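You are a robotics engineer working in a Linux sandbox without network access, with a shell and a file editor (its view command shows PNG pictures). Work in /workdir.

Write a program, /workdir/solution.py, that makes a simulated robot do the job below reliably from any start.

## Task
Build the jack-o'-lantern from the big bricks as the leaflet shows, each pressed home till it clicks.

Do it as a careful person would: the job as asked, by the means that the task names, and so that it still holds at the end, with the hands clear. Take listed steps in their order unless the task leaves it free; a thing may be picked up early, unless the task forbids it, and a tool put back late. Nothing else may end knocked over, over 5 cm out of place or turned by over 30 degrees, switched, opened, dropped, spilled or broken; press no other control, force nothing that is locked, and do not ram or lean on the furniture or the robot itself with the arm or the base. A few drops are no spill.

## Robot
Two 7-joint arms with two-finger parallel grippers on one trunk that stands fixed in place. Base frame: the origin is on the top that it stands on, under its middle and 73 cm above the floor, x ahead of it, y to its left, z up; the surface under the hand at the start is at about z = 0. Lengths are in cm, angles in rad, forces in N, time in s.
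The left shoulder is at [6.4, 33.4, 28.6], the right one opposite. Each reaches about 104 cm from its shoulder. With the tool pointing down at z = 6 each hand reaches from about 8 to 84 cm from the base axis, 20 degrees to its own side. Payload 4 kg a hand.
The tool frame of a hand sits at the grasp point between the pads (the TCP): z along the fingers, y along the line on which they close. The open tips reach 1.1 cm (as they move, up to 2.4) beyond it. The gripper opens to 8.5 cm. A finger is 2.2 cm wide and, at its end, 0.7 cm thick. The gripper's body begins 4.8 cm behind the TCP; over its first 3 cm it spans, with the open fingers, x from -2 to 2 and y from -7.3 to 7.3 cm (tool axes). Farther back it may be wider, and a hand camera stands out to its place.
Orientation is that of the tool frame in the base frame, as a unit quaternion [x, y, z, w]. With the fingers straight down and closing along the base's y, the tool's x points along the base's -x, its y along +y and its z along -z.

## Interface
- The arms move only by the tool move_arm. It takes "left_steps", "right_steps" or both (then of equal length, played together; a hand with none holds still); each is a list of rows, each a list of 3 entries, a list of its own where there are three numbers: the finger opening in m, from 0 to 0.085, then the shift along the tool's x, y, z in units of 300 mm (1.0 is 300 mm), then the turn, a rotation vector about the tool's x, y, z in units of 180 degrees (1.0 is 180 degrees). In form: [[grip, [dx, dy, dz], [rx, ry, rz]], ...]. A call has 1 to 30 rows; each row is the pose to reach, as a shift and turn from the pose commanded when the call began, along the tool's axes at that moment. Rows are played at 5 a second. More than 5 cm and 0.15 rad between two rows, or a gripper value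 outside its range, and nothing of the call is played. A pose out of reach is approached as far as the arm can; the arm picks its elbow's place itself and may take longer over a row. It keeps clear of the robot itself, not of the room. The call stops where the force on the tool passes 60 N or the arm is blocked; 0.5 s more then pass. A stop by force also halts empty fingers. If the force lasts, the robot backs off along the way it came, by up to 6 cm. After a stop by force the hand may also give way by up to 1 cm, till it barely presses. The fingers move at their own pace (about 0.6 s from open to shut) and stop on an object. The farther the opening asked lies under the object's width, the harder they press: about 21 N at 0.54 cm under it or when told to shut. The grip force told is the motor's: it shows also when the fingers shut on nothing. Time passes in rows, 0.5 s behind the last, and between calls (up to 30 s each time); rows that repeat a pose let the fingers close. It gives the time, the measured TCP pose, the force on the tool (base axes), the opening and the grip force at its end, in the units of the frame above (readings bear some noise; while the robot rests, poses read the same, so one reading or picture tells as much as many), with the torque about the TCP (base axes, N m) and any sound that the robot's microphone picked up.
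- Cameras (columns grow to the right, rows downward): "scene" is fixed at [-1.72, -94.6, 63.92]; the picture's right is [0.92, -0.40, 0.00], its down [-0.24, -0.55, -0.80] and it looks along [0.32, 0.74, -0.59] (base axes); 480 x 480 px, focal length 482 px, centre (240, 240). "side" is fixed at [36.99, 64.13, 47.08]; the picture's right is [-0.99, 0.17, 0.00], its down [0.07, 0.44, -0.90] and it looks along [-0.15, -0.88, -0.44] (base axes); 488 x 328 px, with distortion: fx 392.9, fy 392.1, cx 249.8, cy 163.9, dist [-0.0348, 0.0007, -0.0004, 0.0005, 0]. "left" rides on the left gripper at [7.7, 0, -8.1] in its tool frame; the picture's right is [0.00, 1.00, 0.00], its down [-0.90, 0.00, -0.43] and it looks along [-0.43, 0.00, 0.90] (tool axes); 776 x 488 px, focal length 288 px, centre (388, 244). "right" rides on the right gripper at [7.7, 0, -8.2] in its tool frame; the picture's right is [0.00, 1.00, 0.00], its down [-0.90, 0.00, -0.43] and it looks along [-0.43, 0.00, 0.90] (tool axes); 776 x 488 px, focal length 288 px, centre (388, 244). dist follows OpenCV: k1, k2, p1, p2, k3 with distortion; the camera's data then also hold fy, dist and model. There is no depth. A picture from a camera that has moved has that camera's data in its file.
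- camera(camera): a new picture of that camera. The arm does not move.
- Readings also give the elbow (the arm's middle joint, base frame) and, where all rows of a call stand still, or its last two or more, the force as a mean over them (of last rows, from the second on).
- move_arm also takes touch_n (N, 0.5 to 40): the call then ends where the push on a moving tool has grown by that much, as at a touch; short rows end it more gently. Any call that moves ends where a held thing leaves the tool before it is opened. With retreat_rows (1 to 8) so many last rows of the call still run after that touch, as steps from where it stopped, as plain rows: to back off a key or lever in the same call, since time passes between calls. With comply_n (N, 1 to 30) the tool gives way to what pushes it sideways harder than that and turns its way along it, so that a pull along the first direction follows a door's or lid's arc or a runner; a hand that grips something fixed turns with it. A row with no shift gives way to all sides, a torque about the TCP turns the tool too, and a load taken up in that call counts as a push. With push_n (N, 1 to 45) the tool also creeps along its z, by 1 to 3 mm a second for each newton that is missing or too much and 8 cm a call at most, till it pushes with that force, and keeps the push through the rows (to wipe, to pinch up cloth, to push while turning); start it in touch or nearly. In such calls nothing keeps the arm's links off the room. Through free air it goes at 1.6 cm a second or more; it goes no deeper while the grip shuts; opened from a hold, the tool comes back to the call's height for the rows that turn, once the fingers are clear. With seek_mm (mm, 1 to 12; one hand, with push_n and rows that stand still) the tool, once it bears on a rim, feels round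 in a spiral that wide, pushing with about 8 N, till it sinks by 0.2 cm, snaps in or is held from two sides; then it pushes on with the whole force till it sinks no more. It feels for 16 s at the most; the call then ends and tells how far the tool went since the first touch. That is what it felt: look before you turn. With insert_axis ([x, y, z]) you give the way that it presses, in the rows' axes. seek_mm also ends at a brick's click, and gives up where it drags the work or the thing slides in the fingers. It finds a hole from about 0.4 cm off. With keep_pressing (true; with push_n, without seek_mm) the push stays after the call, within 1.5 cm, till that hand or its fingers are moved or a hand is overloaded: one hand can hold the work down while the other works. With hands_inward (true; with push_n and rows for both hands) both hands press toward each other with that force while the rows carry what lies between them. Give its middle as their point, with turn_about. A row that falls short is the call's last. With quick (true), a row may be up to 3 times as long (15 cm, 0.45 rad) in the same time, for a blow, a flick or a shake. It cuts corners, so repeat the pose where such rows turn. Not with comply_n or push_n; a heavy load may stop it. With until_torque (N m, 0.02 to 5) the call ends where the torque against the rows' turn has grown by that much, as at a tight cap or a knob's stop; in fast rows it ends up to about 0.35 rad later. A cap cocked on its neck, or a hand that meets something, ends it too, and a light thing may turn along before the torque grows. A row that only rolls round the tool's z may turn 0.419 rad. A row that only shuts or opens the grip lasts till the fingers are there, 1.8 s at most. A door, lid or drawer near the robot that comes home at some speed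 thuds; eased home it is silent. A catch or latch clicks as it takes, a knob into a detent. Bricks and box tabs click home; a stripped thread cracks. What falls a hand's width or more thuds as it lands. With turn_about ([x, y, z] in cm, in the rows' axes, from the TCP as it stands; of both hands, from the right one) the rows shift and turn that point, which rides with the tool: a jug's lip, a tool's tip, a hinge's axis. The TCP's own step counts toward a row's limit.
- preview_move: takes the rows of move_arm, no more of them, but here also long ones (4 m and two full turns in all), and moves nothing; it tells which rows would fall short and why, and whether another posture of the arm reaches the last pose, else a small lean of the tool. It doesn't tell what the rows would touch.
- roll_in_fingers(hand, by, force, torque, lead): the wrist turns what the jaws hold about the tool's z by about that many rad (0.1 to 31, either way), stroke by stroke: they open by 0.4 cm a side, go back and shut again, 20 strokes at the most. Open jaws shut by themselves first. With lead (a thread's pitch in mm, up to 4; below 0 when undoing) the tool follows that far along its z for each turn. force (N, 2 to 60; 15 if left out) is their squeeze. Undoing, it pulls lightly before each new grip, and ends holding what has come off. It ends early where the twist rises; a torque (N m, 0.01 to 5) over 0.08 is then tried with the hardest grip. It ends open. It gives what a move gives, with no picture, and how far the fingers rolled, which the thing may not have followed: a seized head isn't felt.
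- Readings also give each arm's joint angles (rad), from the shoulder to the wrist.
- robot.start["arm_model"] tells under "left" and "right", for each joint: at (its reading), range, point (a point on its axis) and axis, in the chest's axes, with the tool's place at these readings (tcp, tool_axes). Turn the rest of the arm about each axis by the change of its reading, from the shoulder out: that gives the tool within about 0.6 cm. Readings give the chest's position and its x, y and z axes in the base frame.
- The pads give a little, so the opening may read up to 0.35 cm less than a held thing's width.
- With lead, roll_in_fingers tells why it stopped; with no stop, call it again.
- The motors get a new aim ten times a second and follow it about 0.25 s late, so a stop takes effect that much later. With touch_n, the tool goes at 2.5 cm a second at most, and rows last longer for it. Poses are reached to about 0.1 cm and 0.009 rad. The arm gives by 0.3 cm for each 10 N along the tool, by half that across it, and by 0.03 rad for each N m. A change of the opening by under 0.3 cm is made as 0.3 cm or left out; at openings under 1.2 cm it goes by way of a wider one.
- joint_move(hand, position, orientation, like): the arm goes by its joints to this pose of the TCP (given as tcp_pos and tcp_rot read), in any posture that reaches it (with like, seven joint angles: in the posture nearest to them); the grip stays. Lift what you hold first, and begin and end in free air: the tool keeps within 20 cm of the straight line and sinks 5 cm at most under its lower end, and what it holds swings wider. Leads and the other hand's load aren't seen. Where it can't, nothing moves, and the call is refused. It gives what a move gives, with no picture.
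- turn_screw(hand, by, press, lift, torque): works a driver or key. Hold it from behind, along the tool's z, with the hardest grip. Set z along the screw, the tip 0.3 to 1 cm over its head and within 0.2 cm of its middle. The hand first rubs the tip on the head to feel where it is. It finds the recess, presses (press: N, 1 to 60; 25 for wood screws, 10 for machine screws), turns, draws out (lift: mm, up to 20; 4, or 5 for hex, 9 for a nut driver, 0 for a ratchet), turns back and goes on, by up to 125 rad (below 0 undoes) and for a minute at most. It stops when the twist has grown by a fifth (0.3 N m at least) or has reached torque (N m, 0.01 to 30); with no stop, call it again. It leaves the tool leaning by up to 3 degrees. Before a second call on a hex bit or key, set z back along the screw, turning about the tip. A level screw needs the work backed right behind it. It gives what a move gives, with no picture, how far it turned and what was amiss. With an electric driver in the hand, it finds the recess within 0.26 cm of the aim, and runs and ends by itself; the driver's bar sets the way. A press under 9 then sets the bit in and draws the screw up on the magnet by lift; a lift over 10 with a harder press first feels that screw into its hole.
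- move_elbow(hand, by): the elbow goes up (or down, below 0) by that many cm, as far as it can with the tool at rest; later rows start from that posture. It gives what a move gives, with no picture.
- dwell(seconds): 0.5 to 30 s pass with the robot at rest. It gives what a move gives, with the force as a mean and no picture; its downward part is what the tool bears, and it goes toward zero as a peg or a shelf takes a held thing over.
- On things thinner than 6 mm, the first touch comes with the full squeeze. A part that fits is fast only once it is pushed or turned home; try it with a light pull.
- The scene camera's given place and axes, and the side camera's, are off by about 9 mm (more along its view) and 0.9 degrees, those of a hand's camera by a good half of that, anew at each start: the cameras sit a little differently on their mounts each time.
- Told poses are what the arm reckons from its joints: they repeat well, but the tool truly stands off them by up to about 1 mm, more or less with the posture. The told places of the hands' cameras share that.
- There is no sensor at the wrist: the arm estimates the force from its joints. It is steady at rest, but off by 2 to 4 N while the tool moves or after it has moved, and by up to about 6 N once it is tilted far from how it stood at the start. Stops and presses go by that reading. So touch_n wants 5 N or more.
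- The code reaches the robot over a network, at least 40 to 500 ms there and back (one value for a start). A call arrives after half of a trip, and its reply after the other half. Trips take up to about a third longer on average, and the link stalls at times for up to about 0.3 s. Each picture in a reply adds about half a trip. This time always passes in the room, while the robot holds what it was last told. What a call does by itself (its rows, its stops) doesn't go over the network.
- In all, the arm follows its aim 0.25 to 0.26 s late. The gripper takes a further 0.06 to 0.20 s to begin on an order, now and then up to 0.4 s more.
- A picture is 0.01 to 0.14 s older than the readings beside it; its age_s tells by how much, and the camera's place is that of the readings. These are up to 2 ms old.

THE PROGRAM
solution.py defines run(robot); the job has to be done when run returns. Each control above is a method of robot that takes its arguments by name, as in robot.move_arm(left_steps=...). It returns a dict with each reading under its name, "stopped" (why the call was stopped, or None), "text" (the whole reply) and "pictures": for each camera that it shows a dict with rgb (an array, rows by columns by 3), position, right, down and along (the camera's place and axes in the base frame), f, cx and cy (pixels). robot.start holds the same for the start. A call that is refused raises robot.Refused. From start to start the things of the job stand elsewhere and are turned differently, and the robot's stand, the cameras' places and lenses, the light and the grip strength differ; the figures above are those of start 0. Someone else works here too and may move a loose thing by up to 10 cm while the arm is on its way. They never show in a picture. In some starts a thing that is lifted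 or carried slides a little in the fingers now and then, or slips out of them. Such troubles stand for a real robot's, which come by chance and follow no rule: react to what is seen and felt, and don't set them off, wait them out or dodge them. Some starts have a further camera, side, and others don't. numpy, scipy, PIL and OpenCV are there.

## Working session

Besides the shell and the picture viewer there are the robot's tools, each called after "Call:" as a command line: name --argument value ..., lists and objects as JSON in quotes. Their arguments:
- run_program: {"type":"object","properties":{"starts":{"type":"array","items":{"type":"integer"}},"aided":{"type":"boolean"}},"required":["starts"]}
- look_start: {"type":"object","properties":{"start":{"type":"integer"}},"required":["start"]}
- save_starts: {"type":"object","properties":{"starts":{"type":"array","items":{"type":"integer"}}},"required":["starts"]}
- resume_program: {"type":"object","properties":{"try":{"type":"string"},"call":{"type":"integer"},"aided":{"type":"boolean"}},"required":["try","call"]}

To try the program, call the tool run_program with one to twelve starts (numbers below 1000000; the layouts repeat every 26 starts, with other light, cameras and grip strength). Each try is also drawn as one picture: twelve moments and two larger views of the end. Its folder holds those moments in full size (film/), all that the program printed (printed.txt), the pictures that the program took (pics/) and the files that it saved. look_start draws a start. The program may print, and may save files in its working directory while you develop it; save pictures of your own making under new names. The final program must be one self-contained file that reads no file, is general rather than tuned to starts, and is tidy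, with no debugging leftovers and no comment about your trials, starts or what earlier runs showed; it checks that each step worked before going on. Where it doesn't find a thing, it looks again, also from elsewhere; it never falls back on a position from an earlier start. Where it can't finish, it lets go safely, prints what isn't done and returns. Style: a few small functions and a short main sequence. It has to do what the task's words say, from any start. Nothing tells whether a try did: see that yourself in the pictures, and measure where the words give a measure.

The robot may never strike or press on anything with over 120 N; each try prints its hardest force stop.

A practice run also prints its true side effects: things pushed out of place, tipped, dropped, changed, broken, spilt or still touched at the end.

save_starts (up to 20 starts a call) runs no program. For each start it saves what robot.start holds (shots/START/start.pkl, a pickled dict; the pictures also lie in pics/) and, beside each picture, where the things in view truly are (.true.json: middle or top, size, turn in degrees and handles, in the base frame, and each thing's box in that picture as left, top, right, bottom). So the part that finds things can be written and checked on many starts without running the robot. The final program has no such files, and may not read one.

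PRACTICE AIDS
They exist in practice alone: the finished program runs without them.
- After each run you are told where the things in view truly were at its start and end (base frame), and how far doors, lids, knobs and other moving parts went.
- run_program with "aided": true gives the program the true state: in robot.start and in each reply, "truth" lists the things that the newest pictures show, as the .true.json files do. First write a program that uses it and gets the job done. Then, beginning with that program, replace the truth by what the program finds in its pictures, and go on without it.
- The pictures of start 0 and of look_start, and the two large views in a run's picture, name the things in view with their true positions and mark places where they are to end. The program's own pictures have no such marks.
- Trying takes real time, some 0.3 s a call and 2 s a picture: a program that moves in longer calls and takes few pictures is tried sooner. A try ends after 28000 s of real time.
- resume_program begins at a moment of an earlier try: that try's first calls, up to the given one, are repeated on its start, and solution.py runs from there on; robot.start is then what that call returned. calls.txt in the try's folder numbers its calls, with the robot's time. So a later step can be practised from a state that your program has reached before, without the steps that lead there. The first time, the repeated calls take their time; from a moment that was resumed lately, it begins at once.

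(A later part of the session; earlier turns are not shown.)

```bash
cd /workdir; cat src/d_room.py
```

```text
# ---------------------------------------------------------------- finding things

Sighting = namedtuple("Sighting", "body quality")
Match = namedtuple("Match", "score body missing share")
Guess = namedtuple("Guess", "score body odds leeway")
MAP_LEVEL, MAP_CELL = 1.5, 0.12
UPRIGHT, UPSIDE_DOWN, HALF_TURN = np.eye(4), DOWN, pose(turn=(0, 0, 180))
ON_END, ON_OTHER_END, ON_SIDE, ON_OTHER_SIDE = (pose(turn=t) for t in ((0, -90, 0), (0, 90, 0), (90, 0, 0), (-90, 0, 0)))


def find_mat(views):
    """The low and the high corner of the largest grey rectangle on the wooden table."""
    xs, ys = np.arange(6, 64, 0.25), np.arange(-90, 90, 0.25)
    cells = lattice(xs, ys, [MAT_TOP])
    votes, weights = np.full(len(cells), -0.001), np.full(len(cells), 0.01)
    for view in views:
        warm, light = view.warm, view.light
        use = np.flatnonzero(view.shows(cells))
        u, v = view.project(cells[use]).round().astype(int).T
        weight = (view.eye[2] / norm(cells[use] - view.eye, axis=1)) ** 6
        votes[use] += weight * np.select([(abs(warm - 0.1) > 0.25) | (light < -1), warm < 0.1], [-0.2, 1], -1.5)[v, u]
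        weights[use] += weight
    sums = np.cumsum((votes / weights).reshape(len(xs), -1), axis=0)
    best = (0,)
    for front, back in itertools.combinations(range(len(xs)), 2):
        along = np.cumsum(sums[back] - sums[front])
        gain = along - np.minimum.accumulate(along)
        end = gain.argmax()
        best = max(best, (gain[end], front, along[:end + 1].argmin(), back, end))
    if best[0] < 10000:
        raise Stuck("the mat was not found")
    return np.array([(xs[best[1]], ys[best[2]]), (xs[best[3]], ys[best[4]])]) + [[-0.15], [0.4]]


def silhouette(view, body):
    return cv2.convexHull(view.project(moved(body.pose, body.shape.outline)).astype(np.float32))[:, 0]


def painted(size, polygon, grow=0):
    mask = cv2.fillConvexPoly(np.zeros(size, np.uint8), (polygon * 8).round().astype(np.int32), 1, shift=3)
    return cv2.dilate(mask, np.ones((2 * grow + 1,) * 2)) > 0


def largest_blob(mask):
    _, labels, stats, _ = cv2.connectedComponentsWithStats(mask.astype(np.uint8))
    return labels == stats[1:, cv2.CC_STAT_AREA].argmax() + 1


def rests(shape):
    """The different faces that a part can lie on, each in its different quarter turns."""
    faces = [UPRIGHT, UPSIDE_DOWN, ON_END, ON_SIDE, ON_OTHER_SIDE][:1 if shape is BASE else {4: 3, 2: 4, 1: 5}[shape.turns]]
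    return [pose(turn=(0, 0, yaw)) @ face for face in faces
            for yaw in range(0, 360 // shape.turns if abs(face[2, 2]) > 0.5 else 360, 90)]


def resting(shape, turn, xy, level):
    """The part in this orientation with its middle over xy and its lowest point at this level."""
    low = moved(turn, shape.outline - shape.middle)[:, 2].min()
    return Body(shape, pose((*xy, level - low)) @ turn @ pose(-shape.middle))


def best_cover(view, votes, origin, shape, rest, level, slant):
    """Turns and shifts a resting part until its silhouette covers the most votes on a map of the level MAP_LEVEL."""
    start = origin + np.array(votes.shape[::-1]) * MAP_CELL / 2
    best = 0, None
    for yaw in np.arange(0, 90, min(11.25, 30 / norm(shape.half))):
        body = resting(shape, slant @ pose(turn=(0, 0, yaw)) @ rest, start, level)
        outline = view.on_level(silhouette(view, body), MAP_LEVEL)[:, :2] / MAP_CELL
        corner = outline.min(0)
        size = np.ceil(outline.max(0) - corner).astype(int)[::-1] + 1
        if (size <= votes.shape).all():
            stencil = painted(size, outline - corner).astype(np.float32)
            _, cover, _, place = cv2.minMaxLoc(cv2.matchTemplate(votes, stencil, cv2.TM_CCORR))
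            if cover > best[0]:
                best = cover, Body(shape, pose((*(origin + (place - corner) * MAP_CELL), 0)) @ body.pose)
    return best


def hole_votes(view, body):
    """Counts the part's stud holes that show as dark spots, less those that don't."""
    shape, at = body
    if not shape.studs or shape.colour == "black" or moved(inv(at), view.eye)[2] < 0.4 * norm(view.eye - at[:3, 3]):
        return 0
    studs = np.array(shape.studs)
    studs = studs[view.shows(moved(at, studs))]
    spots = studs[:, None] + 0.42 * np.vstack([np.zeros(3), AROUND])
    light = np.log(view.sample(view.project(moved(at, spots))).sum(2)) if len(studs) else np.zeros((0, 9))
    return np.clip((np.sort(light[:, 1:])[:, 1:5].mean(1) - light[:, 0]) / 0.2 - 1, -1, 1).sum()


def look_alikes(body):
    """The part itself, the same turned over, and the parts of its colour that could share three of its sides."""
    out = [body, Body(body.shape, body.pose @ pose((0, 0, body.shape.height)) @ UPSIDE_DOWN)]
    for shape in (shape for shape in KINDS if shape.colour == body.shape.colour):
        for quarter in range(4 // shape.turns):
            spare = (shape.half[::-1] if quarter % 2 else shape.half) - body.shape.half
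            out += [Body(shape, body.pose @ pose((shift, 0, 0), (0, 0, 90 * quarter)))
                    for shift in {-spare[0], spare[0]} if abs(spare[1]) < 0.1]
    return out


def match(body, views, leeway, around=()):
    """Fits a part to pictures and scores how well its edges and its stud holes match."""
    result = fit([Body(body.shape, np.eye(4))], body.pose, views, leeway, around)
    body = Body(body.shape, result.pose)
    return Match(result.found - result.missing + 4 * sum(hole_votes(view, body) for view in views), body, *result[2:])


def likeliest(body, view):
    """The part itself, or else a look-alike that matches the picture clearly better."""
    return max(look_alikes(body), key=lambda rival: match(rival, [view], (0.1, 0.1, 0.1, 1, 1, 1)).score
               + 8 * near(rival.pose, body.pose, 0.01, 1))


def leeway_on_ground(body, leaning):
    """How far a resting part's pose may be off, in its own axes."""
    height, tilt = (0.5, 3) if body.shape is BASE else (0.12, 4) if leaning else (0.05, 0.3)
    axes = np.abs(body.pose[:3, :3].T).round()
    return np.concatenate([axes @ (1, 1, height), axes @ (tilt, tilt, 15)]).clip(0.05)


def overlap(a, b):
    """Whether two sightings contradict each other."""
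    if BASE in (a.shape, b.shape):
        return a.shape is b.shape
    return any((abs(moved(inv(one.pose), middle_of(other)) - one.shape.middle) < one.shape.extent + 0.55).all()
               for one, other in ((a, b), (b, a)))


class Room:
    """What is known of the mat, the loose parts, the base plate and what has been built on it."""

    def __init__(self, views, posts):
        self.mat = (_, low), (far, high) = find_mat(views)
        self.sightings, self.built = [], []
        self.bearing = np.array([0, -1, 0])
        leaflet = np.array([(0, -22, 0), (12, 22, 32)]), pose((far + 0.5, (low + high) / 2, 0), (0, 20, 0))
        bracket = np.array([(-8, -3.5, 7), (8.2, 3.5, 50)]), np.eye(4)
        self.fixtures = [leaflet, bracket] + [(np.array([(-5, -2.1, 0), (5, 2.1, 45)]), pose((*post, 0), (0, 0, yaw)))
                                              for post in posts for yaw in (0, 45, 90, 135)]
        self.leaflet = moved(leaflet[1], lattice([0], np.arange(-22, 23), np.arange(30)))
        rings = [(*(post + (6.5 if post.any() else 5) * np.array([np.cos(t), np.sin(t)])), z)
                 for post in posts for t in np.arange(24) * np.pi / 12 for z in range(45)]
        self.posts = np.vstack([rings, lattice([8.2], np.arange(-3, 4), np.arange(7, 13))])

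    def parts(self, *shapes):
        return [body for body, _ in self.sightings if body.shape in (shapes or KINDS)]

    def site(self):
        return next((body.pose for body in self.parts(BASE)), None)

    def count(self, shape):
        return sum(body.shape is shape and quality > 0 for body, quality in self.sightings)

    def surplus(self, shape):
        """How many more parts of this kind have been seen than are needed."""
        return self.count(shape) - (shape is BASE) - sum(seat.shape is shape for seat in self.to_build())

    def group(self, shape=BASE):
        return [Body(shape, np.eye(4)), *(self.built if shape is BASE else [])]

    def structure(self):
        return [] if self.site() is None else placed(self.group(), self.site())

    def to_build(self):
        return [seat for seat in SEATS if seat not in self.built]

    def evidence(self, views, seat):
        """By how many edge samples the structure matches the pictures better with this part than without it."""
        others = [body for body in self.group() if body is not seat]
        fits = [fit(bodies, self.site(), views, (0.3, 0.3, 0.1, 0.3, 0.3, 2)) for bodies in (others + [seat], others)]
        return fits[0].found - fits[0].missing - (fits[1].found - fits[1].missing)

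    def forget(self, body):
        self.sightings = [old for old in self.sightings if not overlap(old.body, body)]

    def note(self, body, quality):
        """Takes a sighting over unless a much better one contradicts it."""
        if all(quality > 0.7 * old.quality for old in self.sightings if overlap(old.body, body)):
            self.forget(body)
            self.sightings.append(Sighting(body, quality))
            if body.shape is BASE:
                self.bearing = body.pose[:3, 0]

    def set_site(self, site, quality=np.inf):
        self.forget(Body(BASE, site))
        self.note(Body(BASE, site), quality)

    def inside_mat(self, xy):
        """How far points are inside the mat's edge; negative outside."""
        return np.minimum(xy - self.mat[0], self.mat[1] - xy).min(-1)

    def above_ground(self, points):
        return points[..., 2] - np.where(self.inside_mat(points[..., :2]) > -0.15, MAT_TOP, 0)

    def plausible(self, body):
        """Whether a part could rest like this: not sunk into the mat, not hanging in the air, not part of the plate."""
        outline, middle = moved(body.pose, body.shape.outline), middle_of(body)
        if body.shape is LEAF and self.over_plate(middle[:2]):
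            return False
        sunk = np.minimum(self.inside_mat(outline[:, :2]), MAT_TOP - outline[:, 2]).max() > 0.35
        return body.shape is BASE or not sunk and (outline[:, 2].min() < 0.5 or self.inside_mat(middle[:2]) > -1.2)

    def over_plate(self, xy):
        return any((abs(moved(inv(at), np.append(xy, 1))[:2]) < BASE.half).all() for _, at in self.parts(BASE))

    def supports(self, xy, shape):
        """The level and the slant of each way in which a part may be supported there."""
        depth, radius = self.inside_mat(xy), norm(shape.half)
        out = [(level, UPRIGHT) for level, may in ((MAT_TOP, depth > -1.5), (0, depth < 0)) if may]
        if -radius - 1 < depth < 1.5:
            edge = np.concatenate([xy - self.mat[0], self.mat[1] - xy]).argmin()
            axis = np.array([(0, -1, 0), (1, 0, 0), (0, 1, 0), (-1, 0, 0)][edge])
            out += [(0, pose(turn=axis * slope / radius)) for slope in (32, 52)]
        if shape is not BASE and self.over_plate(xy):
            out.append((MAT_TOP + PLATE + STUD_HEIGHT, UPRIGHT))
        return out

    def judged(self, view):
        """The pixels that show the table near the mat, from steeply enough above."""
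        rows, cols = view.size
        grid = np.stack(np.meshgrid(np.arange(2, cols, 4), np.arange(2, rows, 4)), -1)
        points = view.on_level(grid.reshape(-1, 2), MAT_TOP)
        good = (self.inside_mat(points[:, :2]) > -16) & (norm(points - view.eye, axis=1) < 1.7 * view.eye[2])
        good[good] = view.shows(points[good], 0, [(box_planes(box), at) for box, at in self.fixtures])
        small = good.reshape(grid.shape[:2]).astype(np.uint8)
        return cv2.resize(small, (cols, rows), interpolation=cv2.INTER_NEAREST) > 0

    def guesses(self, view, votes, blob, shapes):
        """The kinds of part and ways of resting whose silhouettes explain a blob best."""
        spots = view.on_level(np.argwhere(blob)[:, ::-1], MAP_LEVEL)[:, :2]
        low, high = spots.min(0) - 1.5, spots.max(0) + 1.5
        xs, ys = np.meshgrid(*(np.arange(a, b, MAP_CELL) for a, b in zip(low, high)))
        pixels = view.project(np.dstack([xs, ys, np.full_like(xs, MAP_LEVEL)])).astype(np.float32)
        vote_map, out = cv2.remap(votes, pixels, None, cv2.INTER_LINEAR), []
        for shape in shapes:
            for (level, slant), rest in itertools.product(self.supports((low + high) / 2, shape), rests(shape)):
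                cover, body = best_cover(view, vote_map, low, shape, rest, level, slant)
                odds = np.interp(rest[2, 2], (-1, 0, 1), (0.94, 0.85, 1)) * (1 if slant is UPRIGHT else 0.95)
                if body:
                    out.append(Guess(cover * odds, body, odds, leeway_on_ground(body, slant is not UPRIGHT)))
        return sorted(out, key=lambda guess: -guess.score)[:14]

    def identify(self, view, votes, blob, shapes):
        """The part that explains a blob best, with the share of its edges that were found."""
        best, scale = (0, None, 0), view.scale_at(view.on_level(np.argwhere(blob).mean(0)[::-1], MAP_LEVEL))
        for _, (shape, at), odds, leeway in self.guesses(view, votes, blob, shapes):
            if shape is BASE and at[:3, 0] @ self.bearing < 0:
                at = at @ HALF_TURN
            result = fit(self.group(shape), at, [view], leeway)
            body = Body(shape, result.pose)
            cover = votes[painted(votes.shape, silhouette(view, body))].sum() / scale ** 2
            score = odds * (cover + scale / 200 * (result.found - result.missing) + hole_votes(view, body))
            if score > best[0] and self.plausible(body):
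                best = score, body, result.share
        return best[1:]

    def sight(self, view, mask, usable, kinds, focus=None, covered=False):
        """Explains the blobs of one colour, largest first: yields each part with the quality of its sighting."""
        seen, whole = usable.copy(), mask
        while (mask & usable).any():
            blob = largest_blob(mask & usable)
            if blob.sum() < 2.5 * (view.f / view.eye[2]) ** 2:
                return
            if focus is not None and norm(view.on_level(np.argwhere(blob)[:, ::-1], MAP_LEVEL) - focus, axis=1).min() > 11:
                mask = mask & ~blob
                continue
            colour = "brown" if np.median(view.warm[blob]) > 0.33 else "black"
            shapes = [shape for shape in kinds if shape.colour == colour] or kinds
            votes = usable * (2 * mask - 1 + (covered & ~mask))
            body, share = self.identify(view, votes.astype(np.float32), blob, shapes)
            if body:
                outline = silhouette(view, body)
                wider = outline + 0.35 * (outline - outline.mean(0))
                patch, surround = painted(mask.shape, outline, 2), painted(mask.shape, wider)
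                shown = min(1, (surround & seen).sum() / cv2.contourArea(wider))
                fringe = (whole & surround & ~patch).sum() / (1 + (surround & ~patch).sum())
                if DEBUG is not None: DEBUG.append((body,share,shown,fringe,np.median(view.warm[blob]),hole_votes(view,body))) #dbg
                if share > 0.55 and shown > (0.5 if body.shape is BASE else 0.92) and fringe < 0.4:
                    yield body, view.scale_at(body.pose[:3, 3]) * share * shown ** 4 * (1 - 2 * fringe)
                if fringe < 0.4 and (patch & blob).any():
                    blob, whole = patch, whole & ~patch
                    usable &= ~(patch & (body.shape is not BASE))
            mask = mask & ~blob

    def recognise(self, view, body):
        """Notes a part again if its edges are where they were and no new sighting there matches nearly as well."""
        old, *rivals = (match(part, [view], leeway_on_ground(part, 3 < lean_of(part.pose) % 90 < 87), self.structure())
                        for part in [body] + [part for part in self.parts() if overlap(part, body)])
        if old.share > 0.6 and old.score > max([0, *(rival.score for rival in rivals)]) + 10:
            self.forget(body)
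            self.note(old.body, view.scale_at(body.pose[:3, 3]) * old.share / 2)

    def update(self, view, focus=None, shapes=(BASE, *KINDS)):
        """Finds the parts in a picture, and forgets those that are plainly no longer where they were."""
        usable, masks = self.judged(view), view.colour_masks()
        bricks = np.any(list(masks.values()), axis=0)
        for colours, mask in masks.items():
            kinds = [shape for shape in shapes if shape.colour in colours]
            if not kinds:
                continue
            for body in self.parts(*kinds):
                patch = painted(mask.shape, silhouette(view, body)) & usable
                in_view = patch.sum() > 0.7 * cv2.contourArea(silhouette(view, body))
                if body.shape is not BASE and in_view and mask[patch].mean() < 0.15:
                    self.forget(body)
                    self.recognise(view, body)
            covered = bricks & (BASE in kinds and bool(self.built))
            for body, quality in self.sight(view, mask, usable, kinds, focus, covered):
                self.note(body, quality)
            for body in self.structure()[1:]:
                usable &= ~painted(mask.shape, silhouette(view, body), 4)


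def camera_mount(room, views):
    """How the camera truly sits on the hand, from pictures of the base plate that were taken from different sides."""
    sights = [(view, plate.pose) for view in views
              for plate, _ in room.sight(view, view.colour_masks()["green",], room.judged(view), [BASE])]
    if len(sights) < 3:
        return None
    corners = BASE.outline[:8]
    level = MAT_TOP if np.median([lean_of(plate) for _, plate in sights]) < 2.5 else 0

    def errors(x):
        mount, true = pose(x[:3], x[3:6]), moved(sights[0][1] @ pose(x[6:9], x[9:]), corners)
        offsets = [view.project(moved(view.pose @ inv(view.told @ mount), true)) - view.project(moved(plate, corners))
                   for view, plate in sights]
        return np.concatenate([np.ravel(offsets), x[:6] / 0.5, [(true[:, 2].min() - level) / 0.02]])

    solution = least_squares(errors, np.zeros(12), loss="soft_l1")
    log('mount', solution.x[:6].round(2), len(sights), 'rms', solution.fun[:-7].std().round(2), 'level', solution.fun[-1].round(1)) #dbg
    return pose(solution.x[:3], solution.x[3:6])


# ---------------------------------------------------------------- finding a part that has fallen

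CELL, CELLS = 0.3, np.array([100, 100, 64])


def tumbles(shape):
    """The part's different orientations in which its x or its y axis is level."""
    rolls = [pose(turn=angle * axis) for axis in np.eye(3)[:1 if shape.turns == 4 else 2]
             for angle in np.arange(0, 180 if shape.turns > 1 else 360, 22.5) if angle % 180]
    return [pose(turn=(0, 0, yaw)) @ face for faces, span in ((rolls, 360), ((UPRIGHT, UPSIDE_DOWN), 360 // shape.turns))
            for face in faces for yaw in range(0, span, 15)]


def colour_votes(room, view, colour, points):
    """For each point: positive where the picture shows this colour unaccounted for, negative where it rules it out."""
    colours, mask = next(item for item in view.colour_masks().items() if colour in item[0])
    votes = np.select([mask, view.light > -0.7], [1, -2]) * room.judged(view)
    for body in room.parts() + room.structure():
        covered = body.shape.colour in colours or ~mask & (body.shape is not BASE)
        votes[painted(view.size, silhouette(view, body), 2) & covered] = 0
    return cv2.remap(votes.astype(np.float32), view.project(points).astype(np.float32), None, cv2.INTER_NEAREST)


def lying_poses(shape, votes, floor, cell):
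    """Lowers the part in every orientation onto the floor near a cell; returns the poses that cover the most votes."""
    points = shape.extent * lattice(*[np.linspace(-0.9, 0.9, 5)] * 3)
    points = points[inside(Body(shape, pose(-shape.middle)), points)]
    places, ranked = cell + lattice(range(-6, 7), range(-6, 7)), []
    for turn in tumbles(shape):
        offsets = moved(turn, np.vstack([points, shape.outline - shape.middle])) / CELL
        i, j = (places[:, None] + offsets[:, :2].round().astype(int)).clip(0, CELLS[:2] - 1).T
        heights = (floor[i, j] - offsets[:, 2:]).max(0)
        k = (heights + offsets[:, 2:]).round().astype(int).clip(0, CELLS[2] - 1)
        cover = votes[i, j, k][:len(points)].sum(0)
        middle = CELL * np.append(places[cover.argmax()], heights[cover.argmax()])
        ranked.append((cover.max(), pose(middle) @ turn @ pose(-shape.middle)))
    return [at for _, at in sorted(ranked, key=lambda guess: -guess[0])[:80]]


def fallen_guesses(room, views, spot, shape):
    """Poses for a part at the place near a spot where the pictures agree on an unexplained patch of its colour."""
    origin = np.append(spot[:2] - CELL * CELLS[:2] / 2, 0)
    cells = origin + CELL * lattice(*map(range, CELLS))
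    free = room.above_ground(cells) > -0.01
    for body in room.parts() + room.structure():
        free &= ~inside(body, cells)
    free, cells = free.reshape(CELLS), cells.reshape(-1, CELLS[2], 3)
    floor = (~free * np.arange(1, CELLS[2] + 1)).max(2)
    votes = sum(colour_votes(room, view, shape.colour, cells) for view in views).reshape(CELLS) * free
    low = np.arange(CELLS[2]) < maximum_filter(floor, 5)[..., None] + 3 / CELL
    density = gaussian_filter((votes * low).clip(0), 0.8 / CELL)
    if density.max() < 0.25:
        return []
    peak = np.unravel_index(density.argmax(), CELLS)
    return [Body(shape, pose(origin) @ at) for at in lying_poses(shape, votes, floor, peak[:2])]


def settle(room, views, guesses):
    """Fits guesses about a part freely to several pictures together and notes the best one if it is good.

    Tells whether the pictures showed enough to decide.
    """
    def ranked(bodies):
        matches = [match(body, views, (0.7, 0.7, 0.7, 12, 12, 12), room.parts() + room.structure()) for body in bodies]
        return sorted(matches, key=lambda result: -result.score)

    if not guesses:
        return False
    rough, ways = [result.body for result in ranked(guesses)[:6]], (np.zeros(3), *np.eye(3), *-np.eye(3))
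    best = ranked(Body(shape, at @ pose(0.35 * way)) for shape, at in rough for way in ways)[0]
    log('  settle', guesses[0].shape.name, len(guesses), len(views), '->', best.body.shape.name, round(best.score), round(float(best.share), 2), best.missing, middle_of(best.body).round(1), round(lean_of(best.body.pose))) #dbg
    if best.score > 50 and best.share > 0.63:
        room.note(best.body, 25)
    return best.score > 50 or best.missing > 40


def review(room, views, spot):
    """Corrects or forgets the parts near a spot as several pictures together demand."""
    for part, quality in list(room.sightings):
        if part.shape is not BASE and norm(middle_of(part)[:2] - spot[:2]) < 12:
            room.forget(part)
            if not settle(room, views, look_alikes(part)):
                room.note(part, quality)
DEBUG=None #dbg
```

```bash
cd /workdir; cat src/b_vision.py dbg.py ol.py; ls runs | tail -12
```

```text
# ---------------------------------------------------------------- pictures

class View:
    """A picture with the pose of its camera and the solids that block parts of it."""

    def __init__(self, picture, mount, blockers=()):
        self.told = np.eye(4)
        self.told[:3] = np.column_stack([picture[key] for key in ("right", "down", "along", "position")])
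        self.told[:3, :3] = Rotation.from_matrix(self.told[:3, :3]).as_matrix()
        self.remount(mount)
        self.f, self.centre = picture["f"], np.array([picture["cx"], picture["cy"]]) - 0.5
        self.size, self.blockers = picture["rgb"].shape[:2], list(blockers)
        rgb = picture["rgb"].astype(np.float32)
        self.linear = cv2.GaussianBlur((rgb / 255 + 0.04) ** 2.3, (0, 0), 0.7)

        # Against the picture's own grey and as logarithms: red over green, green over blue, and green.
        logs = np.log(cv2.GaussianBlur(rgb, (0, 0), 0.7) + 4)
        neutral = (np.ptp(logs, axis=2) < 0.5) & (logs[..., 1] > 4)
        red, green, blue = np.moveaxis(logs - np.median(logs[neutral] if neutral.any() else logs[0], axis=0), 2, 0)
        self.warm, self.deep, self.light = np.array([red - green, green - blue, green], np.float16)

    def remount(self, mount):
        self.pose = self.told @ mount
        self.eye = self.pose[:3, 3]

    def colour_masks(self):
        warm, red = self.warm, self.warm + self.light
        glare = (warm > 0.12) & (warm > self.deep + 0.08) & (red > 0.15)
        masks = {("green",): warm < -0.35,
                 ("orange",): (warm > 0.8) | (warm > 0.45) & (red > -0.3) | glare,
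                 ("yellow",): (warm > 0.1) & (warm < 0.45) & (self.deep > 1.1) & (red > -0.5),
                 ("black", "brown"): (warm > -0.35) & (warm < 0.8) & np.where(warm > 0.35, red < -0.3, self.light < -1.15)}
        return {colours: cv2.morphologyEx(mask.astype(np.uint8), cv2.MORPH_OPEN, np.ones((3, 3))) > 0
                for colours, mask in masks.items()}

    def project(self, points):
        local = (points - self.eye) @ self.pose[:3, :3]
        return self.centre + self.f * local[..., :2] / local[..., 2:].clip(0.1)

    def scale_at(self, point):
        """Pixels per cm at this point."""
        return self.f / max((point - self.eye) @ self.pose[:3, 2], 1)

    def on_level(self, pixels, z):
        """Where the rays through these pixels meet the height z."""
        flat = (np.asarray(pixels, float) - self.centre) / self.f
        rays = flat @ self.pose[:3, :2].T + self.pose[:3, 2]
        return self.eye + rays * (z - self.eye[2]) / np.minimum(rays[..., 2:], -0.05)

    def sample(self, pixels):
        return cv2.remap(self.linear, pixels.astype(np.float32), None, cv2.INTER_LINEAR, borderMode=cv2.BORDER_REPLICATE)

    def shows(self, points, margin=4, solids=()):
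        pixels = self.project(points)
        in_frame = ((pixels > margin) & (pixels < np.array(self.size[::-1]) - margin)).all(1)
        return in_frame & ~hidden(points, self.eye, [*self.blockers, *solids])

    def edges_near(self, points, directions, is_rim, reach):
        """Looks across each model edge: how far the picture's edge is (px), its contrast, and px per cm of shift."""
        pixels = self.project(points)
        along = self.project(points + 0.01 * directions) - pixels
        across = np.column_stack([along[:, 1], -along[:, 0]]) / norm(along, axis=1, keepdims=True).clip(1e-9)
        steps = np.arange(-reach - 1.5, reach + 1.6, 0.5)
        profile = self.sample(pixels[:, None] + steps[:, None] * across[:, None])
        change = profile[:, 2:] - profile[:, :-2]
        contrast = 3.5 * norm(change / profile[:, 1:-1] ** 0.78, axis=2)[:, 1:-1]
        contrast[is_rim[:, None] & (change.sum(2)[:, 1:-1] > 0)] = 0

        # An edge is located in linear light, where blur does not shift it toward its dark side.
        slope = norm(change, axis=2)
        left, mid, right = slope[:, :-2], slope[:, 1:-1], slope[:, 2:]
        contrast[(mid < left) | (mid <= right)] = 0
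        best = np.arange(len(points)), (contrast * np.exp(-0.5 * (steps[2:-2] / reach) ** 2)).argmax(1)
        bend = np.minimum(left[best] + right[best] - 2 * mid[best], -1e-9)
        offset = steps[2:-2][best[1]] + 0.25 * np.clip((left[best] - right[best]) / bend, -1, 1)
        gain = np.column_stack([((self.project(points + 0.01 * axis) - pixels) * across).sum(1) for axis in np.eye(3)])
        return offset, contrast[best], gain * 100


Fit = namedtuple("Fit", "pose found missing share")


def fit(bodies, guess, views, leeway, around=()):
    """Moves a rigid group of bodies, which those around it may hide in part, until its edges lie on the pictures' edges.

    leeway says how far each of the six coordinates, in the group's axes, may be off the guess.
    found and missing count the visible edge samples with and without a match.
    """
    points = edge_points(bodies)
    directions = np.vstack([shape.edges[:, 3:6] @ at[:3, :3].T for shape, at in bodies])
    is_rim = np.concatenate([shape.edges[:, 6] > 0 for shape, _ in bodies])
    stiffness, T = np.diag(1 / np.square(np.array(leeway, float))), guess
    scale = max(view.scale_at(guess[:3, 3]) for view in views)
    for stage, reach in enumerate(np.maximum((0.4 * scale, 0.25 * scale, 0.12 * scale, 0), (4, 3, 2, 1.5))):
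        group = placed(bodies, T)
        solids = [(shape.planes, at) for shape, at in (*group, *around)]
        shown = [view.shows(moved(T, points), solids=solids) & ~(is_rim & (stage == 0))
                 & np.concatenate([facing(body, view.eye) for body in group]) for view in views]
        for _ in range(3):
            normal, pull = stiffness.copy(), -stiffness @ twist_of(inv(guess) @ T)
            found = missing = 0
            for view, use in zip(views, shown):
                if not use.any():
                    continue
                offset, contrast, gain = view.edges_near(moved(T, points[use]), directions[use] @ T[:3, :3].T,
                                                         is_rim[use], reach)
                gain = gain @ T[:3, :3]
                rows = np.hstack([gain, np.radians(np.cross(points[use], gain))])
                weight = contrast ** 2 / (contrast ** 2 + 0.5 ** 2) / (1 + (2 * offset / reach) ** 2) / reach ** 2
                normal += rows.T @ (rows * weight[:, None])
                pull += rows.T @ (offset * weight)
                matched = (np.abs(offset) < 1) & (contrast > 0.35)
                found, missing = found + matched.sum(), missing + (~matched).sum()
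            step = np.linalg.solve(normal, pull)
            T = T @ pose(step[:3], step[3:])
    return Fit(T, found, missing, found / (found + missing + 1))

# ---- dev only
import pickle, os, glob
np.set_printoptions(suppress=True, linewidth=200)
SH = {s.name: s for s in [BASE, *KINDS]}
CALLS = [0]; JOB = []; STATES = {}; CLOCK = [0]
LOG = open('log.txt', 'w', buffering=1)
def log(*a): print(f'[{CALLS[0]}]', *a, file=LOG)
def state(job):
    r = job.room
    return dict(arms=[(a.mount, a.grip, a.load and (a.load.shape.name, a.load.pose), a.tcp, a.opening) for a in job.arms],
                room=r and (r.mat, [(b.shape.name, b.pose, q) for b, q in r.sightings], [SEATS.index(s) for s in r.built], r.bearing))
def restore(job, st):
    global find_mat
    for a, (m, g, l, tcp, op) in zip(job.arms, st['arms']):
        a.mount, a.grip, a.load, a.tcp, a.opening = m, g, l and Body(SH[l[0]], l[1]), tcp, op
    if st['room']:
        mat, S, n, bearing = st['room']
        old = find_mat; find_mat = lambda v: mat; job.room = Room([], job.arms[0].posts); find_mat = old
        job.room.sightings = [Sighting(Body(SH[k], P), q) for k, P, q in S]; job.room.built = SEATS[:n] if isinstance(n, int) else [SEATS[k] for k in n]; job.link.joints = len(job.room.built); job.room.bearing = bearing
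class Spy:
    def __init__(s, robot): s.r = robot; s.start = robot.start; s.Refused = robot.Refused
    def __getattr__(s, name):
        def call(**k):
            if JOB:
                with open('states.pkl', 'ab') as f: pickle.dump((CALLS[0], name, state(JOB[-1])), f)
            CALLS[0] += 1
            r = getattr(s.r, name)(**k)
            if r.get('stopped') and not k.get('touch_n'): log('STOPPED', r['stopped'])
            for l in r['text'].split('\n'):
                if l.startswith('heard'): log('  sound' if l == 'heard: click' else 'HEARD', l)
            return r
        return call
def states(run):
    out = {}
    with open(f'/workdir/runs/{run}/states.pkl', 'rb') as f:
        try:
            while True:
                n, name, st = pickle.load(f); st['next'] = name; out[n] = st
        except EOFError: return out
_init = Job.__init__
def init(self, robot):
    _init(self, robot); JOB.append(self)
Job.__init__ = init
_run = run
def run(robot):
    try: _run(Spy(robot))
    finally:
        with open('states.pkl', 'ab') as f: pickle.dump((99999, 'end', state(JOB[-1])), f)
def resume(robot, name, call):
    robot = Spy(robot); start = robot.start
    robot.start = {**pickle.load(open('/workdir/shots/0/start.pkl', 'rb')), **start}
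    job = Job(robot); restore(job, states(name)[call]); CALLS[0] = call
    for a in job.arms: a.read(start); a.aim = a.tcp
    return job
# offline: from ol import *; job = load('026_start112', 441)
import os, time
os.chdir('/workdir/tmp')
exec(open('/workdir/solution.py').read())
def log(*a): print(*a)
class Fake:
    start = pickle.load(open('/workdir/shots/0/start.pkl', 'rb'))
def load(name, call):
    job = Job(Fake); st = states(name); call = min(call, max(st)); restore(job, st[call])
    for a in job.arms: a.aim = a.tcp; a.angles = np.array([0]*6+[-a.sign*np.radians(wrapped(yaw_and_tilt(a.tcp)[0] - heading(a.span(a.tcp))))])
    return job
def show(p):
    if p is None: return print(None)
    print(p.part and p.part.shape.name, p.arm.side, f'cost {p.cost:.2f} width {p.width:.1f} tcp', p.tcp[:3,3].round(1), f'tilt {180-lean_of(p.tcp):.0f}',
          '' if p.goal is None else f'-> {p.goal[:3,3].round(1)} tilt {180-lean_of(p.goal):.0f}' + ('' if p.hold is None else f' lean {lean_of(p.goal @ p.hold):.0f}'))
import json
from PIL import Image
def cam_calls(name):
    """call number -> picture path"""
    calls = [int(l.split()[0]) for l in open(f'/workdir/runs/{name}/calls.txt') if l.split()[-1] == 'camera']
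    pics = sorted(glob.glob(f'/workdir/runs/{name}/pics/*.png'), key=lambda p: int(os.path.basename(p).split('_')[0]))
    pics = [p for p in pics if not os.path.basename(p).startswith('000_')]
    calls = calls[len(calls) - len(pics):]
    return dict(zip(calls, pics))
def picture(path):
    d = json.load(open(path[:-4] + '.json')); d['rgb'] = np.array(Image.open(path).convert('RGB')); return d
def view_at(name, call):
    """(job before the picture, arm, view)"""
    job = load(name, call - 1); path = cam_calls(name)[call]
    arm = job.arms['right' in os.path.basename(path)]
    view = View(picture(path), arm.mount, [(box_planes(box), arm.tcp) for box in hand_boxes(arm.opening)[:-2]])
    view.raw = picture(path)['rgb']
    return job, arm, view
def crop(view, point, size=3.2, out=300, bodies=()):
    c = view.project(np.array(point, float)); r = size * view.scale_at(np.array(point, float)); k = out / (2 * r)
    M = np.array([[k, 0, out / 2 - k * c[0]], [0, k, out / 2 - k * c[1]]])
    im = cv2.warpAffine(view.raw, M, (out, out), flags=cv2.INTER_CUBIC)
    for b in bodies:
        P = edge_points([b]); P = P[view.shows(P, solids=[(b.shape.planes, b.pose)])]
        for p in (view.project(P) - c) * k + out / 2: cv2.circle(im, tuple(p.round().astype(int)), 1, (0, 255, 255), -1)
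    return im
def sheet(ims, cols, path):
    while len(ims) % cols: ims.append(np.zeros_like(ims[0]))
    Image.fromarray(np.vstack([np.hstack(ims[i:i + cols]) for i in range(0, len(ims), cols)])).save(path)
040_start1052
040_start1055
041_start1055
042_start1055
043_start1055
044_start1100
044_start1105
044_start1106
044_start1108
044_start1112
044_start1114
044_start1116
```

```bash
cd /workdir; for s in 1114 1105 1112 1106; do echo "=== $s"; head -c 5000 runs/044_start$s/log.txt | cut -c1-260 | head -40; done
```

```text
=== 1114
[40] mount [-0.16  0.29 -0.17 -0.46  0.82  0.07] 6 rms 0.39 level 0.3
[40] mount [-0.16  0.28 -0.18 -0.48  0.8   0.15] 6 rms 0.39 level 0.2
[55] mount [-0.3   0.29  0.99  0.53 -0.17 -0.44] 6 rms 0.53 level -1.6
[55] mount [-0.29  0.26  0.98  0.46 -0.22 -0.31] 6 rms 0.54 level -1.5
[55] found ['orange slope [25.3 40.   1.9] 0', 'orange 2x1 [14.9 38.3  0.8] 90', 'orange 2x1 [20.9 41.4  1.9] 0', 'black 2x2 [36.3 40.   1.7] 12', 'orange slope [16.9 31.7  1.9] 0', 'orange 2x3 [46.2 19.8  1.9] 0', 'orange 2x3 [ 30.8 -41.2   1.9] 0', 'orange 2
[55] site [29.2 -4.4  0.9] -89 0.3
[57] take orange 2x3 [46.3 19.8  1.9] left  tilt 0 lean 0 cost 0.3
[62]   hold [ 0.05 -0.02 -0.19  0.13  0.57  0.01] 0.91 105 3.16
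[64]   hold [ 0.05 -0.05 -0.02  0.09 -0.35  0.04] 0.91 105 3.16
[64]   site [-0.09  0.03 -0.03 -0.12  0.17 -0.04] 0.97 435
[67]   hold [ 0.04 -0.02  0.03  0.03  0.    0.06] 0.94 107 3.16
[67]   site [ 1.63 -0.01 -0.03 -0.13  0.15 -0.03] 0.96 340
[68]   down (-0.04, 0.02) [ 0.04  0.01 -0.33  0.05  0.09 -0.15] 3.2 0
[69]   push 11 [ 0.06  0.01 -0.27  0.05  0.09 -0.15] 11.5 0
[70]   sound heard: click
[70]   push 17 [ 0.07 -0.01  0.02  0.05  0.26 -0.14] 17.2 1
[72] BUILT 1
[76] take orange 2x3 [ 30.7 -41.2   1.9] right  tilt 0 lean 0 cost 1.3
[81]   hold [-0.05  0.08 -0.1  -0.13 -0.14  0.23] 0.96 109 3.16
[83]   hold [-0.02 -0.12 -0.05  0.08  0.35  0.27] 0.87 100 3.16
[83]   site [ 0.1   0.11 -0.01 -0.09  0.06  0.2 ] 0.91 452
[86]   hold [-0.03  0.04  0.08 -0.13  0.14  0.01] 0.79 88 3.16
[86]   site [ 0.03  0.04  0.   -0.07  0.27  0.04] 0.92 418
[87]   down (-0.04, 0.02) [ 0.    0.04 -0.33 -0.22 -0.08  0.03] 4.7 1
[88]   push 11 [ 0.01  0.04 -0.28 -0.22 -0.08  0.03] 10.1 1
[89]   sound heard: click
[89]   push 17 [ 0.02  0.03  0.   -0.22 -0.08  0.03] 11.5 2
[91] BUILT 2
[93] TROUBLE the black 2x4 is no longer where it was [41.   2.2  9.3]
[104]   settle black 2x4 5 3 -> black 2x4 294 0.8 94 [42.3 -3.7  1.8] 1
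[108] TROUBLE the green 2x3 plate is no longer where it was [28.4  6.2  8.2]
[117]   settle black 2x2 5 3 -> black 2x2 250 0.9 32 [27.8 10.6  1.9] 1
[117]   settle orange 2x4 17 3 -> orange 2x4 388 0.83 75 [17.6  7.3  1.9] 0
[119] take black 2x4 [42.5 -3.7  1.8] right  tilt 0 lean 0 cost 0.1
[124]   hold [ 0.1   0.01 -0.02 -0.07 -0.16  0.21] 0.78 116 3.16
[126]   hold [ 0.01 -0.02 -0.38 -0.07  0.26  0.31] 0.72 108 3.16
[126]   site [-1.56  0.06 -0.03 -0.1   0.02  0.09] 0.92 424
[129]   hold [-0.02 -0.03  0.04 -0.05  0.2  -0.01] 0.69 99 3.16
[129]   site [ 0.01  0.01 -0.02 -0.09  0.19 -0.05] 0.84 321
[130]   down (-0.04, 0.02) [ 0.02  0.01 -0.34 -0.05 -0.21  0.06] 4.2 2
=== 1105
[40] mount [-0.13  0.26  0.1   0.69  0.52  0.  ] 6 rms 0.28 level 1.3
[40] mount [-0.13  0.26  0.07  0.66  0.46  0.21] 6 rms 0.23 level 0.7
[55] mount [-0.09  0.29 -0.53  0.31 -0.35 -0.29] 6 rms 0.23 level -0.5
[55] mount [-0.09  0.28 -0.54  0.29 -0.35 -0.3 ] 6 rms 0.23 level -0.4
[55] found ['green 2x3 plate [21.2 45.3  1.2] 0', 'orange 2x4 [36.1 43.2  1.9] 0', 'orange slope [29.4 37.   1.9] 0', 'orange 2x1 [12.  43.6  1.4] 20', 'black 2x2 [14.9 37.6  1.9] 0', 'orange 2x3 [ 26.8 -39.8   1.9] 0', 'orange 2x3 [ 35.  -37.    1.9] 0', 'ora
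[55] site [24.2 -1.4  1. ] -79 0.2
[57] take brown 2x2 [11.7  3.4  1.4] left move tilt 30 lean 20 cost 0.9
[62]   hold [  0.09   0.1   -0.27  -0.12 -10.91   0.11] 0.93 27 3.17
=== 1112
[40] mount [-0.46  0.05 -0.12 -0.44 -0.   -0.24] 6 rms 0.19 level 0.3
[40] mount [-0.46  0.05 -0.12 -0.44  0.   -0.23] 6 rms 0.19 level 0.3
[55] mount [ 0.02 -0.12  0.13  0.13  0.16 -0.1 ] 6 rms 0.2 level -0.3
[55] mount [ 0.02 -0.12  0.13  0.13  0.17 -0.1 ] 6 rms 0.2 level -0.3
[55] found ['black 2x2 [20.7 40.6  1.9] 0', 'orange 2x4 [46.2 29.8  1.9] 0', 'orange slope [29.  35.   1.9] 0', 'orange slope [35.4 32.   1.9] 0', 'orange 2x1 [39.  25.1  1.9] 0', 'green 2x3 plate [17.2 19.8  0.6] 17', 'black 2x4 [42.9 16.   1.9] 0', 'orange 2
[55] site [ 15.7 -16.6   0.6] -104 5.8
[57] take orange 2x2 [32.1 -7.7  1.9] left move tilt 0 lean 0 cost 0.5
[62]   hold [ 0.02  0.03 -0.17 -0.05 -0.24  0.07] 0.93 84 3.17
[64]   hold [-0.01  0.02  0.   -0.12  0.06 -0.08] 0.95 83 3.17
[65]   set down [36.09 -4.4   0.88] 0
[67] drag [10.  0.  0.] 1 left [ 19.9 -12.8   4.1] tilt 0 cost 1.3
[70] TROUBLE the fingertips missed the base plate [ 19.9 -12.8   3.2]
[79]   settle brown 2x2 4 3 -> brown 2x2 240 0.86 38 [18.5 -2.4  1.9] 0
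[79] site [  9.5 -16.1  -0.1] -101 0.2
=== 1106
[39] mount [-0.13  0.06  0.8   0.26  0.49 -0.45] 6 rms 0.36 level 0.9
[39] mount [-0.09  0.01  0.77  0.13  0.32 -0.22] 6 rms 0.34 level 0.4
[54] mount [-0.65  0.27 -0.02 -0.15  0.72 -0.33] 6 rms 0.72 level 1.4
[54] mount [-0.76  0.27 -0.02 -0.16  1.2  -1.13] 6 rms 0.66 level 0.8
[54] found ['orange 2x1 [19.2 64.5  1.9] 0', 'black 2x2 [28.8 67.   1.5] 12', 'green 2x3 plate [42.  58.2  1.2] 0', 'orange 2x3 [17.2 50.4  1.9] 0', 'orange 2x4 [42.  46.   1.9] 0', 'orange slope [28.3 44.6  1.9] 0', 'orange 2x3 [ 40.4 -13.4   1.9] 0', 'orange
[54] site [11.9 16.2  0.8] -87 8.3
[54] drag [8. 0. 0.] 1 right [15.  14.8  4.3] tilt 0 cost 0.8
[56]   short left_joint angles: [2.171, -0.288, -0.11, 2.417, 0.136, 1.166, -2.735] | left hand out of reach, approached as far as the arm can: row 4 (row 4: the arm would meet the robot's body; short by 3.3 cm and 0.035 rad) aim [18.2 62.6 26.8] strain [np.fl
[56] TROUBLE the left hand did not get through: out of reach [ 2.5 22.9 22. ]
[60]   short left_joint angles: [1.641, -0.759, -0.696, 2.227, -0.33, 1.653, -2.719] | left hand out of reach, approached as far as the arm can: row 1 (row 1: the arm would meet the robot's body; short by 4.4 cm and 0.052 rad) aim [20. 68. 28.] strain [np.floa
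[60] TROUBLE the left hand did not get through: out of reach [-4.5 37.  27.2]
[67]   short left_joint angles: [-0.051, -0.262, -3.051, 2.196, -0.075, 1.108, 3.063] | left hand out of reach, approached as far as the arm can: row 1 (row 1: joint 3, 7 at its end (1 is at the shoulder); short by 0.2 cm and 0.122 rad) aim [-12.8  33.7  18.2]
[67] TROUBLE the left hand did not get through: out of reach [-12.5  34.7  16.7]
[70] UNWIND [ 0.244 -0.082 -2.737  1.892 -0.066  1.59   3.051] [-14.  34.  30.] [-32.  31.  30.]
[71]   unwound [ 2.99   0.19  -0.106  1.67   0.017  1.281 -0.028] [-32.  31.  30.]
[76]   short left_joint angles: [3.054, 0.262, 0.154, 2.044, -0.162, 1.225, -3.061] | left hand out of reach, approached as far as the arm can: row 1 (row 1: joint 1, 7 at its end (1 is at the shoulder); short by 0.3 cm and 0.122 rad) aim [-18.3  35.3  19.7] s
[76] TROUBLE the left hand did not get through: out of reach [-17.3  32.   19.6]
[79] UNWIND [ 3.033  0.216  0.148  1.923 -0.145  1.398 -3.074] [-18.  31.  24.] [-31.  24.  30.]
[80]   unwound [ 2.827  0.188 -0.101  1.674  0.021  1.281 -0.031] [-31.  24.  30.]
[86]   short left_joint angles: [3.016, 0.169, 0.094, 2.129, -0.204, 0.737, -3.07] | left hand out of reach, approached as far as the arm can: row 1 (row 1: joint 1, 7 at its end (1 is at the shoulder); short by 1.2 cm and 0.105 rad) aim [-28.9  35.7  18.5] st
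[86] TROUBLE the left hand did not get through: out of reach [-28.3  29.7  18.6]
[89] UNWIND [ 3.032  0.068  0.145  1.997 -0.187  0.979 -3.074] [-28.  29.  25.] [-31.  24.  30.]
[90]   unwound [ 2.777  0.188 -0.14   1.674  0.028  1.279 -0.038] [-31.  24.  30.]
[95]   short left_joint angles: [3.063, 0.265, 0.124, 2.199, -0.105, 0.552, -3.063] | left hand out of reach, approached as far as the arm can: row 1 (row 1: joint 1, 7 at its end (1 is at the shoulder); short by 0.5 cm and 0.122 rad) aim [-27.1  34.9  12.4] s
[95] TROUBLE the left hand did not get through: out of reach [-28.4  27.5  14. ]
[98] UNWIND [ 3.046  0.155  0.122  2.129 -0.087  0.73  -3.068] [-28.  27.  19.] [-31.  25.  30.]
[99]   unwound [ 2.871  0.185 -0.08   1.676  0.017  1.278 -0.031] [-31.  25.  30.]
[101]   short left_joint angles: [3.049, 0.164, -0.164, 2.033, 0.319, 0.925, -3.051] | left hand out of reach, approached as far as the arm can: row 1 (row 1: joint 1, 7 at its end (1 is at the shoulder); short by 0.5 cm and 0.122 rad) aim [-27.5  28.6  20.3] 
[101] TROUBLE the left hand did not get through: out of reach [-28.   27.9  21.6]
[104] UNWIND [ 2.93   0.061 -0.302  1.852  0.265  1.197 -2.974] [-28.  29.  30.] [-32.  36.  30.]
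[105] TROUBLE the robot refused a call: it found no way there; nothing moved [-27.6  28.6  30. ]
[108] UNWIND [ 2.911  0.063 -0.349  1.855  0.271  1.204 -3.002] [-27.  29.  30.] [-32.  37.  30.]
```

```bash
cd /workdir; nproc; free -g; grep -h '  site \[' runs/0{3,4}*/log.txt | wc -l; for f in runs/0{3,4}*/log.txt; do grep '  site \[' $f | tr -d '[]' | awk -v f=$f '{ if ($3>0.5||$3<-0.5||$4>0.5||$4<-0.5|| $9<0.6) print f, $0}'; done | cut -c6-140
```

```text
2
               total        used        free      shared  buff/cache   available
Mem:               3           0           3           0           0           3
Swap:              0           0           0
1986
030_start131/log.txt 91   site -0.11  0.11  0.15 -0.02 -0.13 -0.04 0.37 156
030_start131/log.txt 227   site -0.15  0.15  0.19  0.31 -0.3  -0.03 0.48 213
030_start131/log.txt 374   site  0.09 -0.    0.37  0.06  0.08  0.4  0.44 255
030_start132/log.txt 89   site  1.57 -0.03  0.68 -0.05 -0.15 -0.02 0.94 301
030_start132/log.txt 225   site  0.17  0.    0.37 -0.59  0.76 -0.04 0.5 218
030_start134/log.txt 88   site  0.08  0.1   0.23  0.53  1.   -0.16 0.36 139
030_start134/log.txt 113   site -1.45  0.12  0.11  0.01  0.14 -0.39 0.27 107
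030_start134/log.txt 335   site -0.   -0.2   0.28 -0.48 -0.15 -0.46 0.29 152
030_start134/log.txt 515   site  0.05 -0.16  0.1  -0.27  0.17 -0.1  0.39 225
030_start135/log.txt 107   site -0.07  0.06  0.22 -0.08  0.34 -0.14 0.38 161
030_start136/log.txt 389   site  0.05 -0.15  0.29 -0.66 -0.84 -0.21 0.39 204
030_start136/log.txt 431   site -0.08 -0.07  0.4  -0.49  0.2   0.18 0.43 245
030_start136/log.txt 540   site  0.01  0.04  0.23 -0.1   0.43  0.25 0.42 271
030_start137/log.txt 398   site  0.14  0.05  0.56  0.02 -0.04  0.06 0.48 234
031_start140/log.txt 449   site  0.12  0.02  0.31  0.34 -0.19 -0.35 0.42 260
031_start145/log.txt 132   site -0.14  0.08  0.17 -0.03 -0.47  0.4  0.34 143
035_start138/log.txt 527   site  0.14 -0.01  0.03  0.05 -0.28  0.31 0.42 266
035_start150/log.txt 261   site -0.24  0.1   0.04  0.47 -0.76 -0.39 0.55 247
035_start150/log.txt 483   site -1.65  0.01  0.66 -0.07  0.3  -0.25 0.69 373
035_start152/log.txt 292   site -0.28  0.02  0.04  0.14 -0.25 -0.03 0.47 195
035_start153/log.txt 101   site -0.25 -0.08  0.08  0.13  0.22  0.18 0.34 145
035_start168/log.txt 243   site  0.12  0.02  0.55 -0.1  -0.03  0.09 0.47 250
037_start1016/log.txt 517   site  0.01 -0.19  0.03 -0.07  0.3  -0.1  0.36 229
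037_start1038/log.txt 132   site -0.14  0.06  0.31 -0.55 -0.82  0.3  0.49 207
039_start1019/log.txt 312   site -0.23 -0.07  0.23  0.09 -0.68 -0.09 0.49 201
039_start1027/log.txt 395   site  1.72  0.16  0.33  0.64 -0.04  0.14 0.35 173
039_start1046/log.txt 126   site  0.02 -0.08  0.26 -0.01 -0.44  0.04 0.27 101
039_start1046/log.txt 171   site  0.13  0.06  0.34 -0.17 -0.39 -0.45 0.41 189
039_start1064/log.txt 91   site  1.61  0.09  0.01 -0.01 -0.02 -0.22 0.98 401
039_start1064/log.txt 94   site -1.6   0.   -0.   -0.02 -0.03  0.01 0.91 369
040_start1052/log.txt 195   site  0.12 -0.06  0.39 -0.51  0.77 -0.41 0.54 224
040_start1052/log.txt 231   site -1.51 -0.02  0.52  0.15 -0.28  0.26 0.43 227
044_start1108/log.txt 100   site -0.19  0.06  0.24  0.49 -0.63 -0.23 0.47 198
044_start1108/log.txt 569   site -1.66 -0.09 -0.01  0.01 -0.02  2.55 0.02 11
044_start1114/log.txt 67   site  1.63 -0.01 -0.03 -0.13  0.15 -0.03 0.96 340
044_start1114/log.txt 126   site -1.56  0.06 -0.03 -0.1   0.02  0.09 0.92 424
044_start1114/log.txt 134   site  0.06 -0.14  0.22 -0.1   0.28  0.   0.37 141
```

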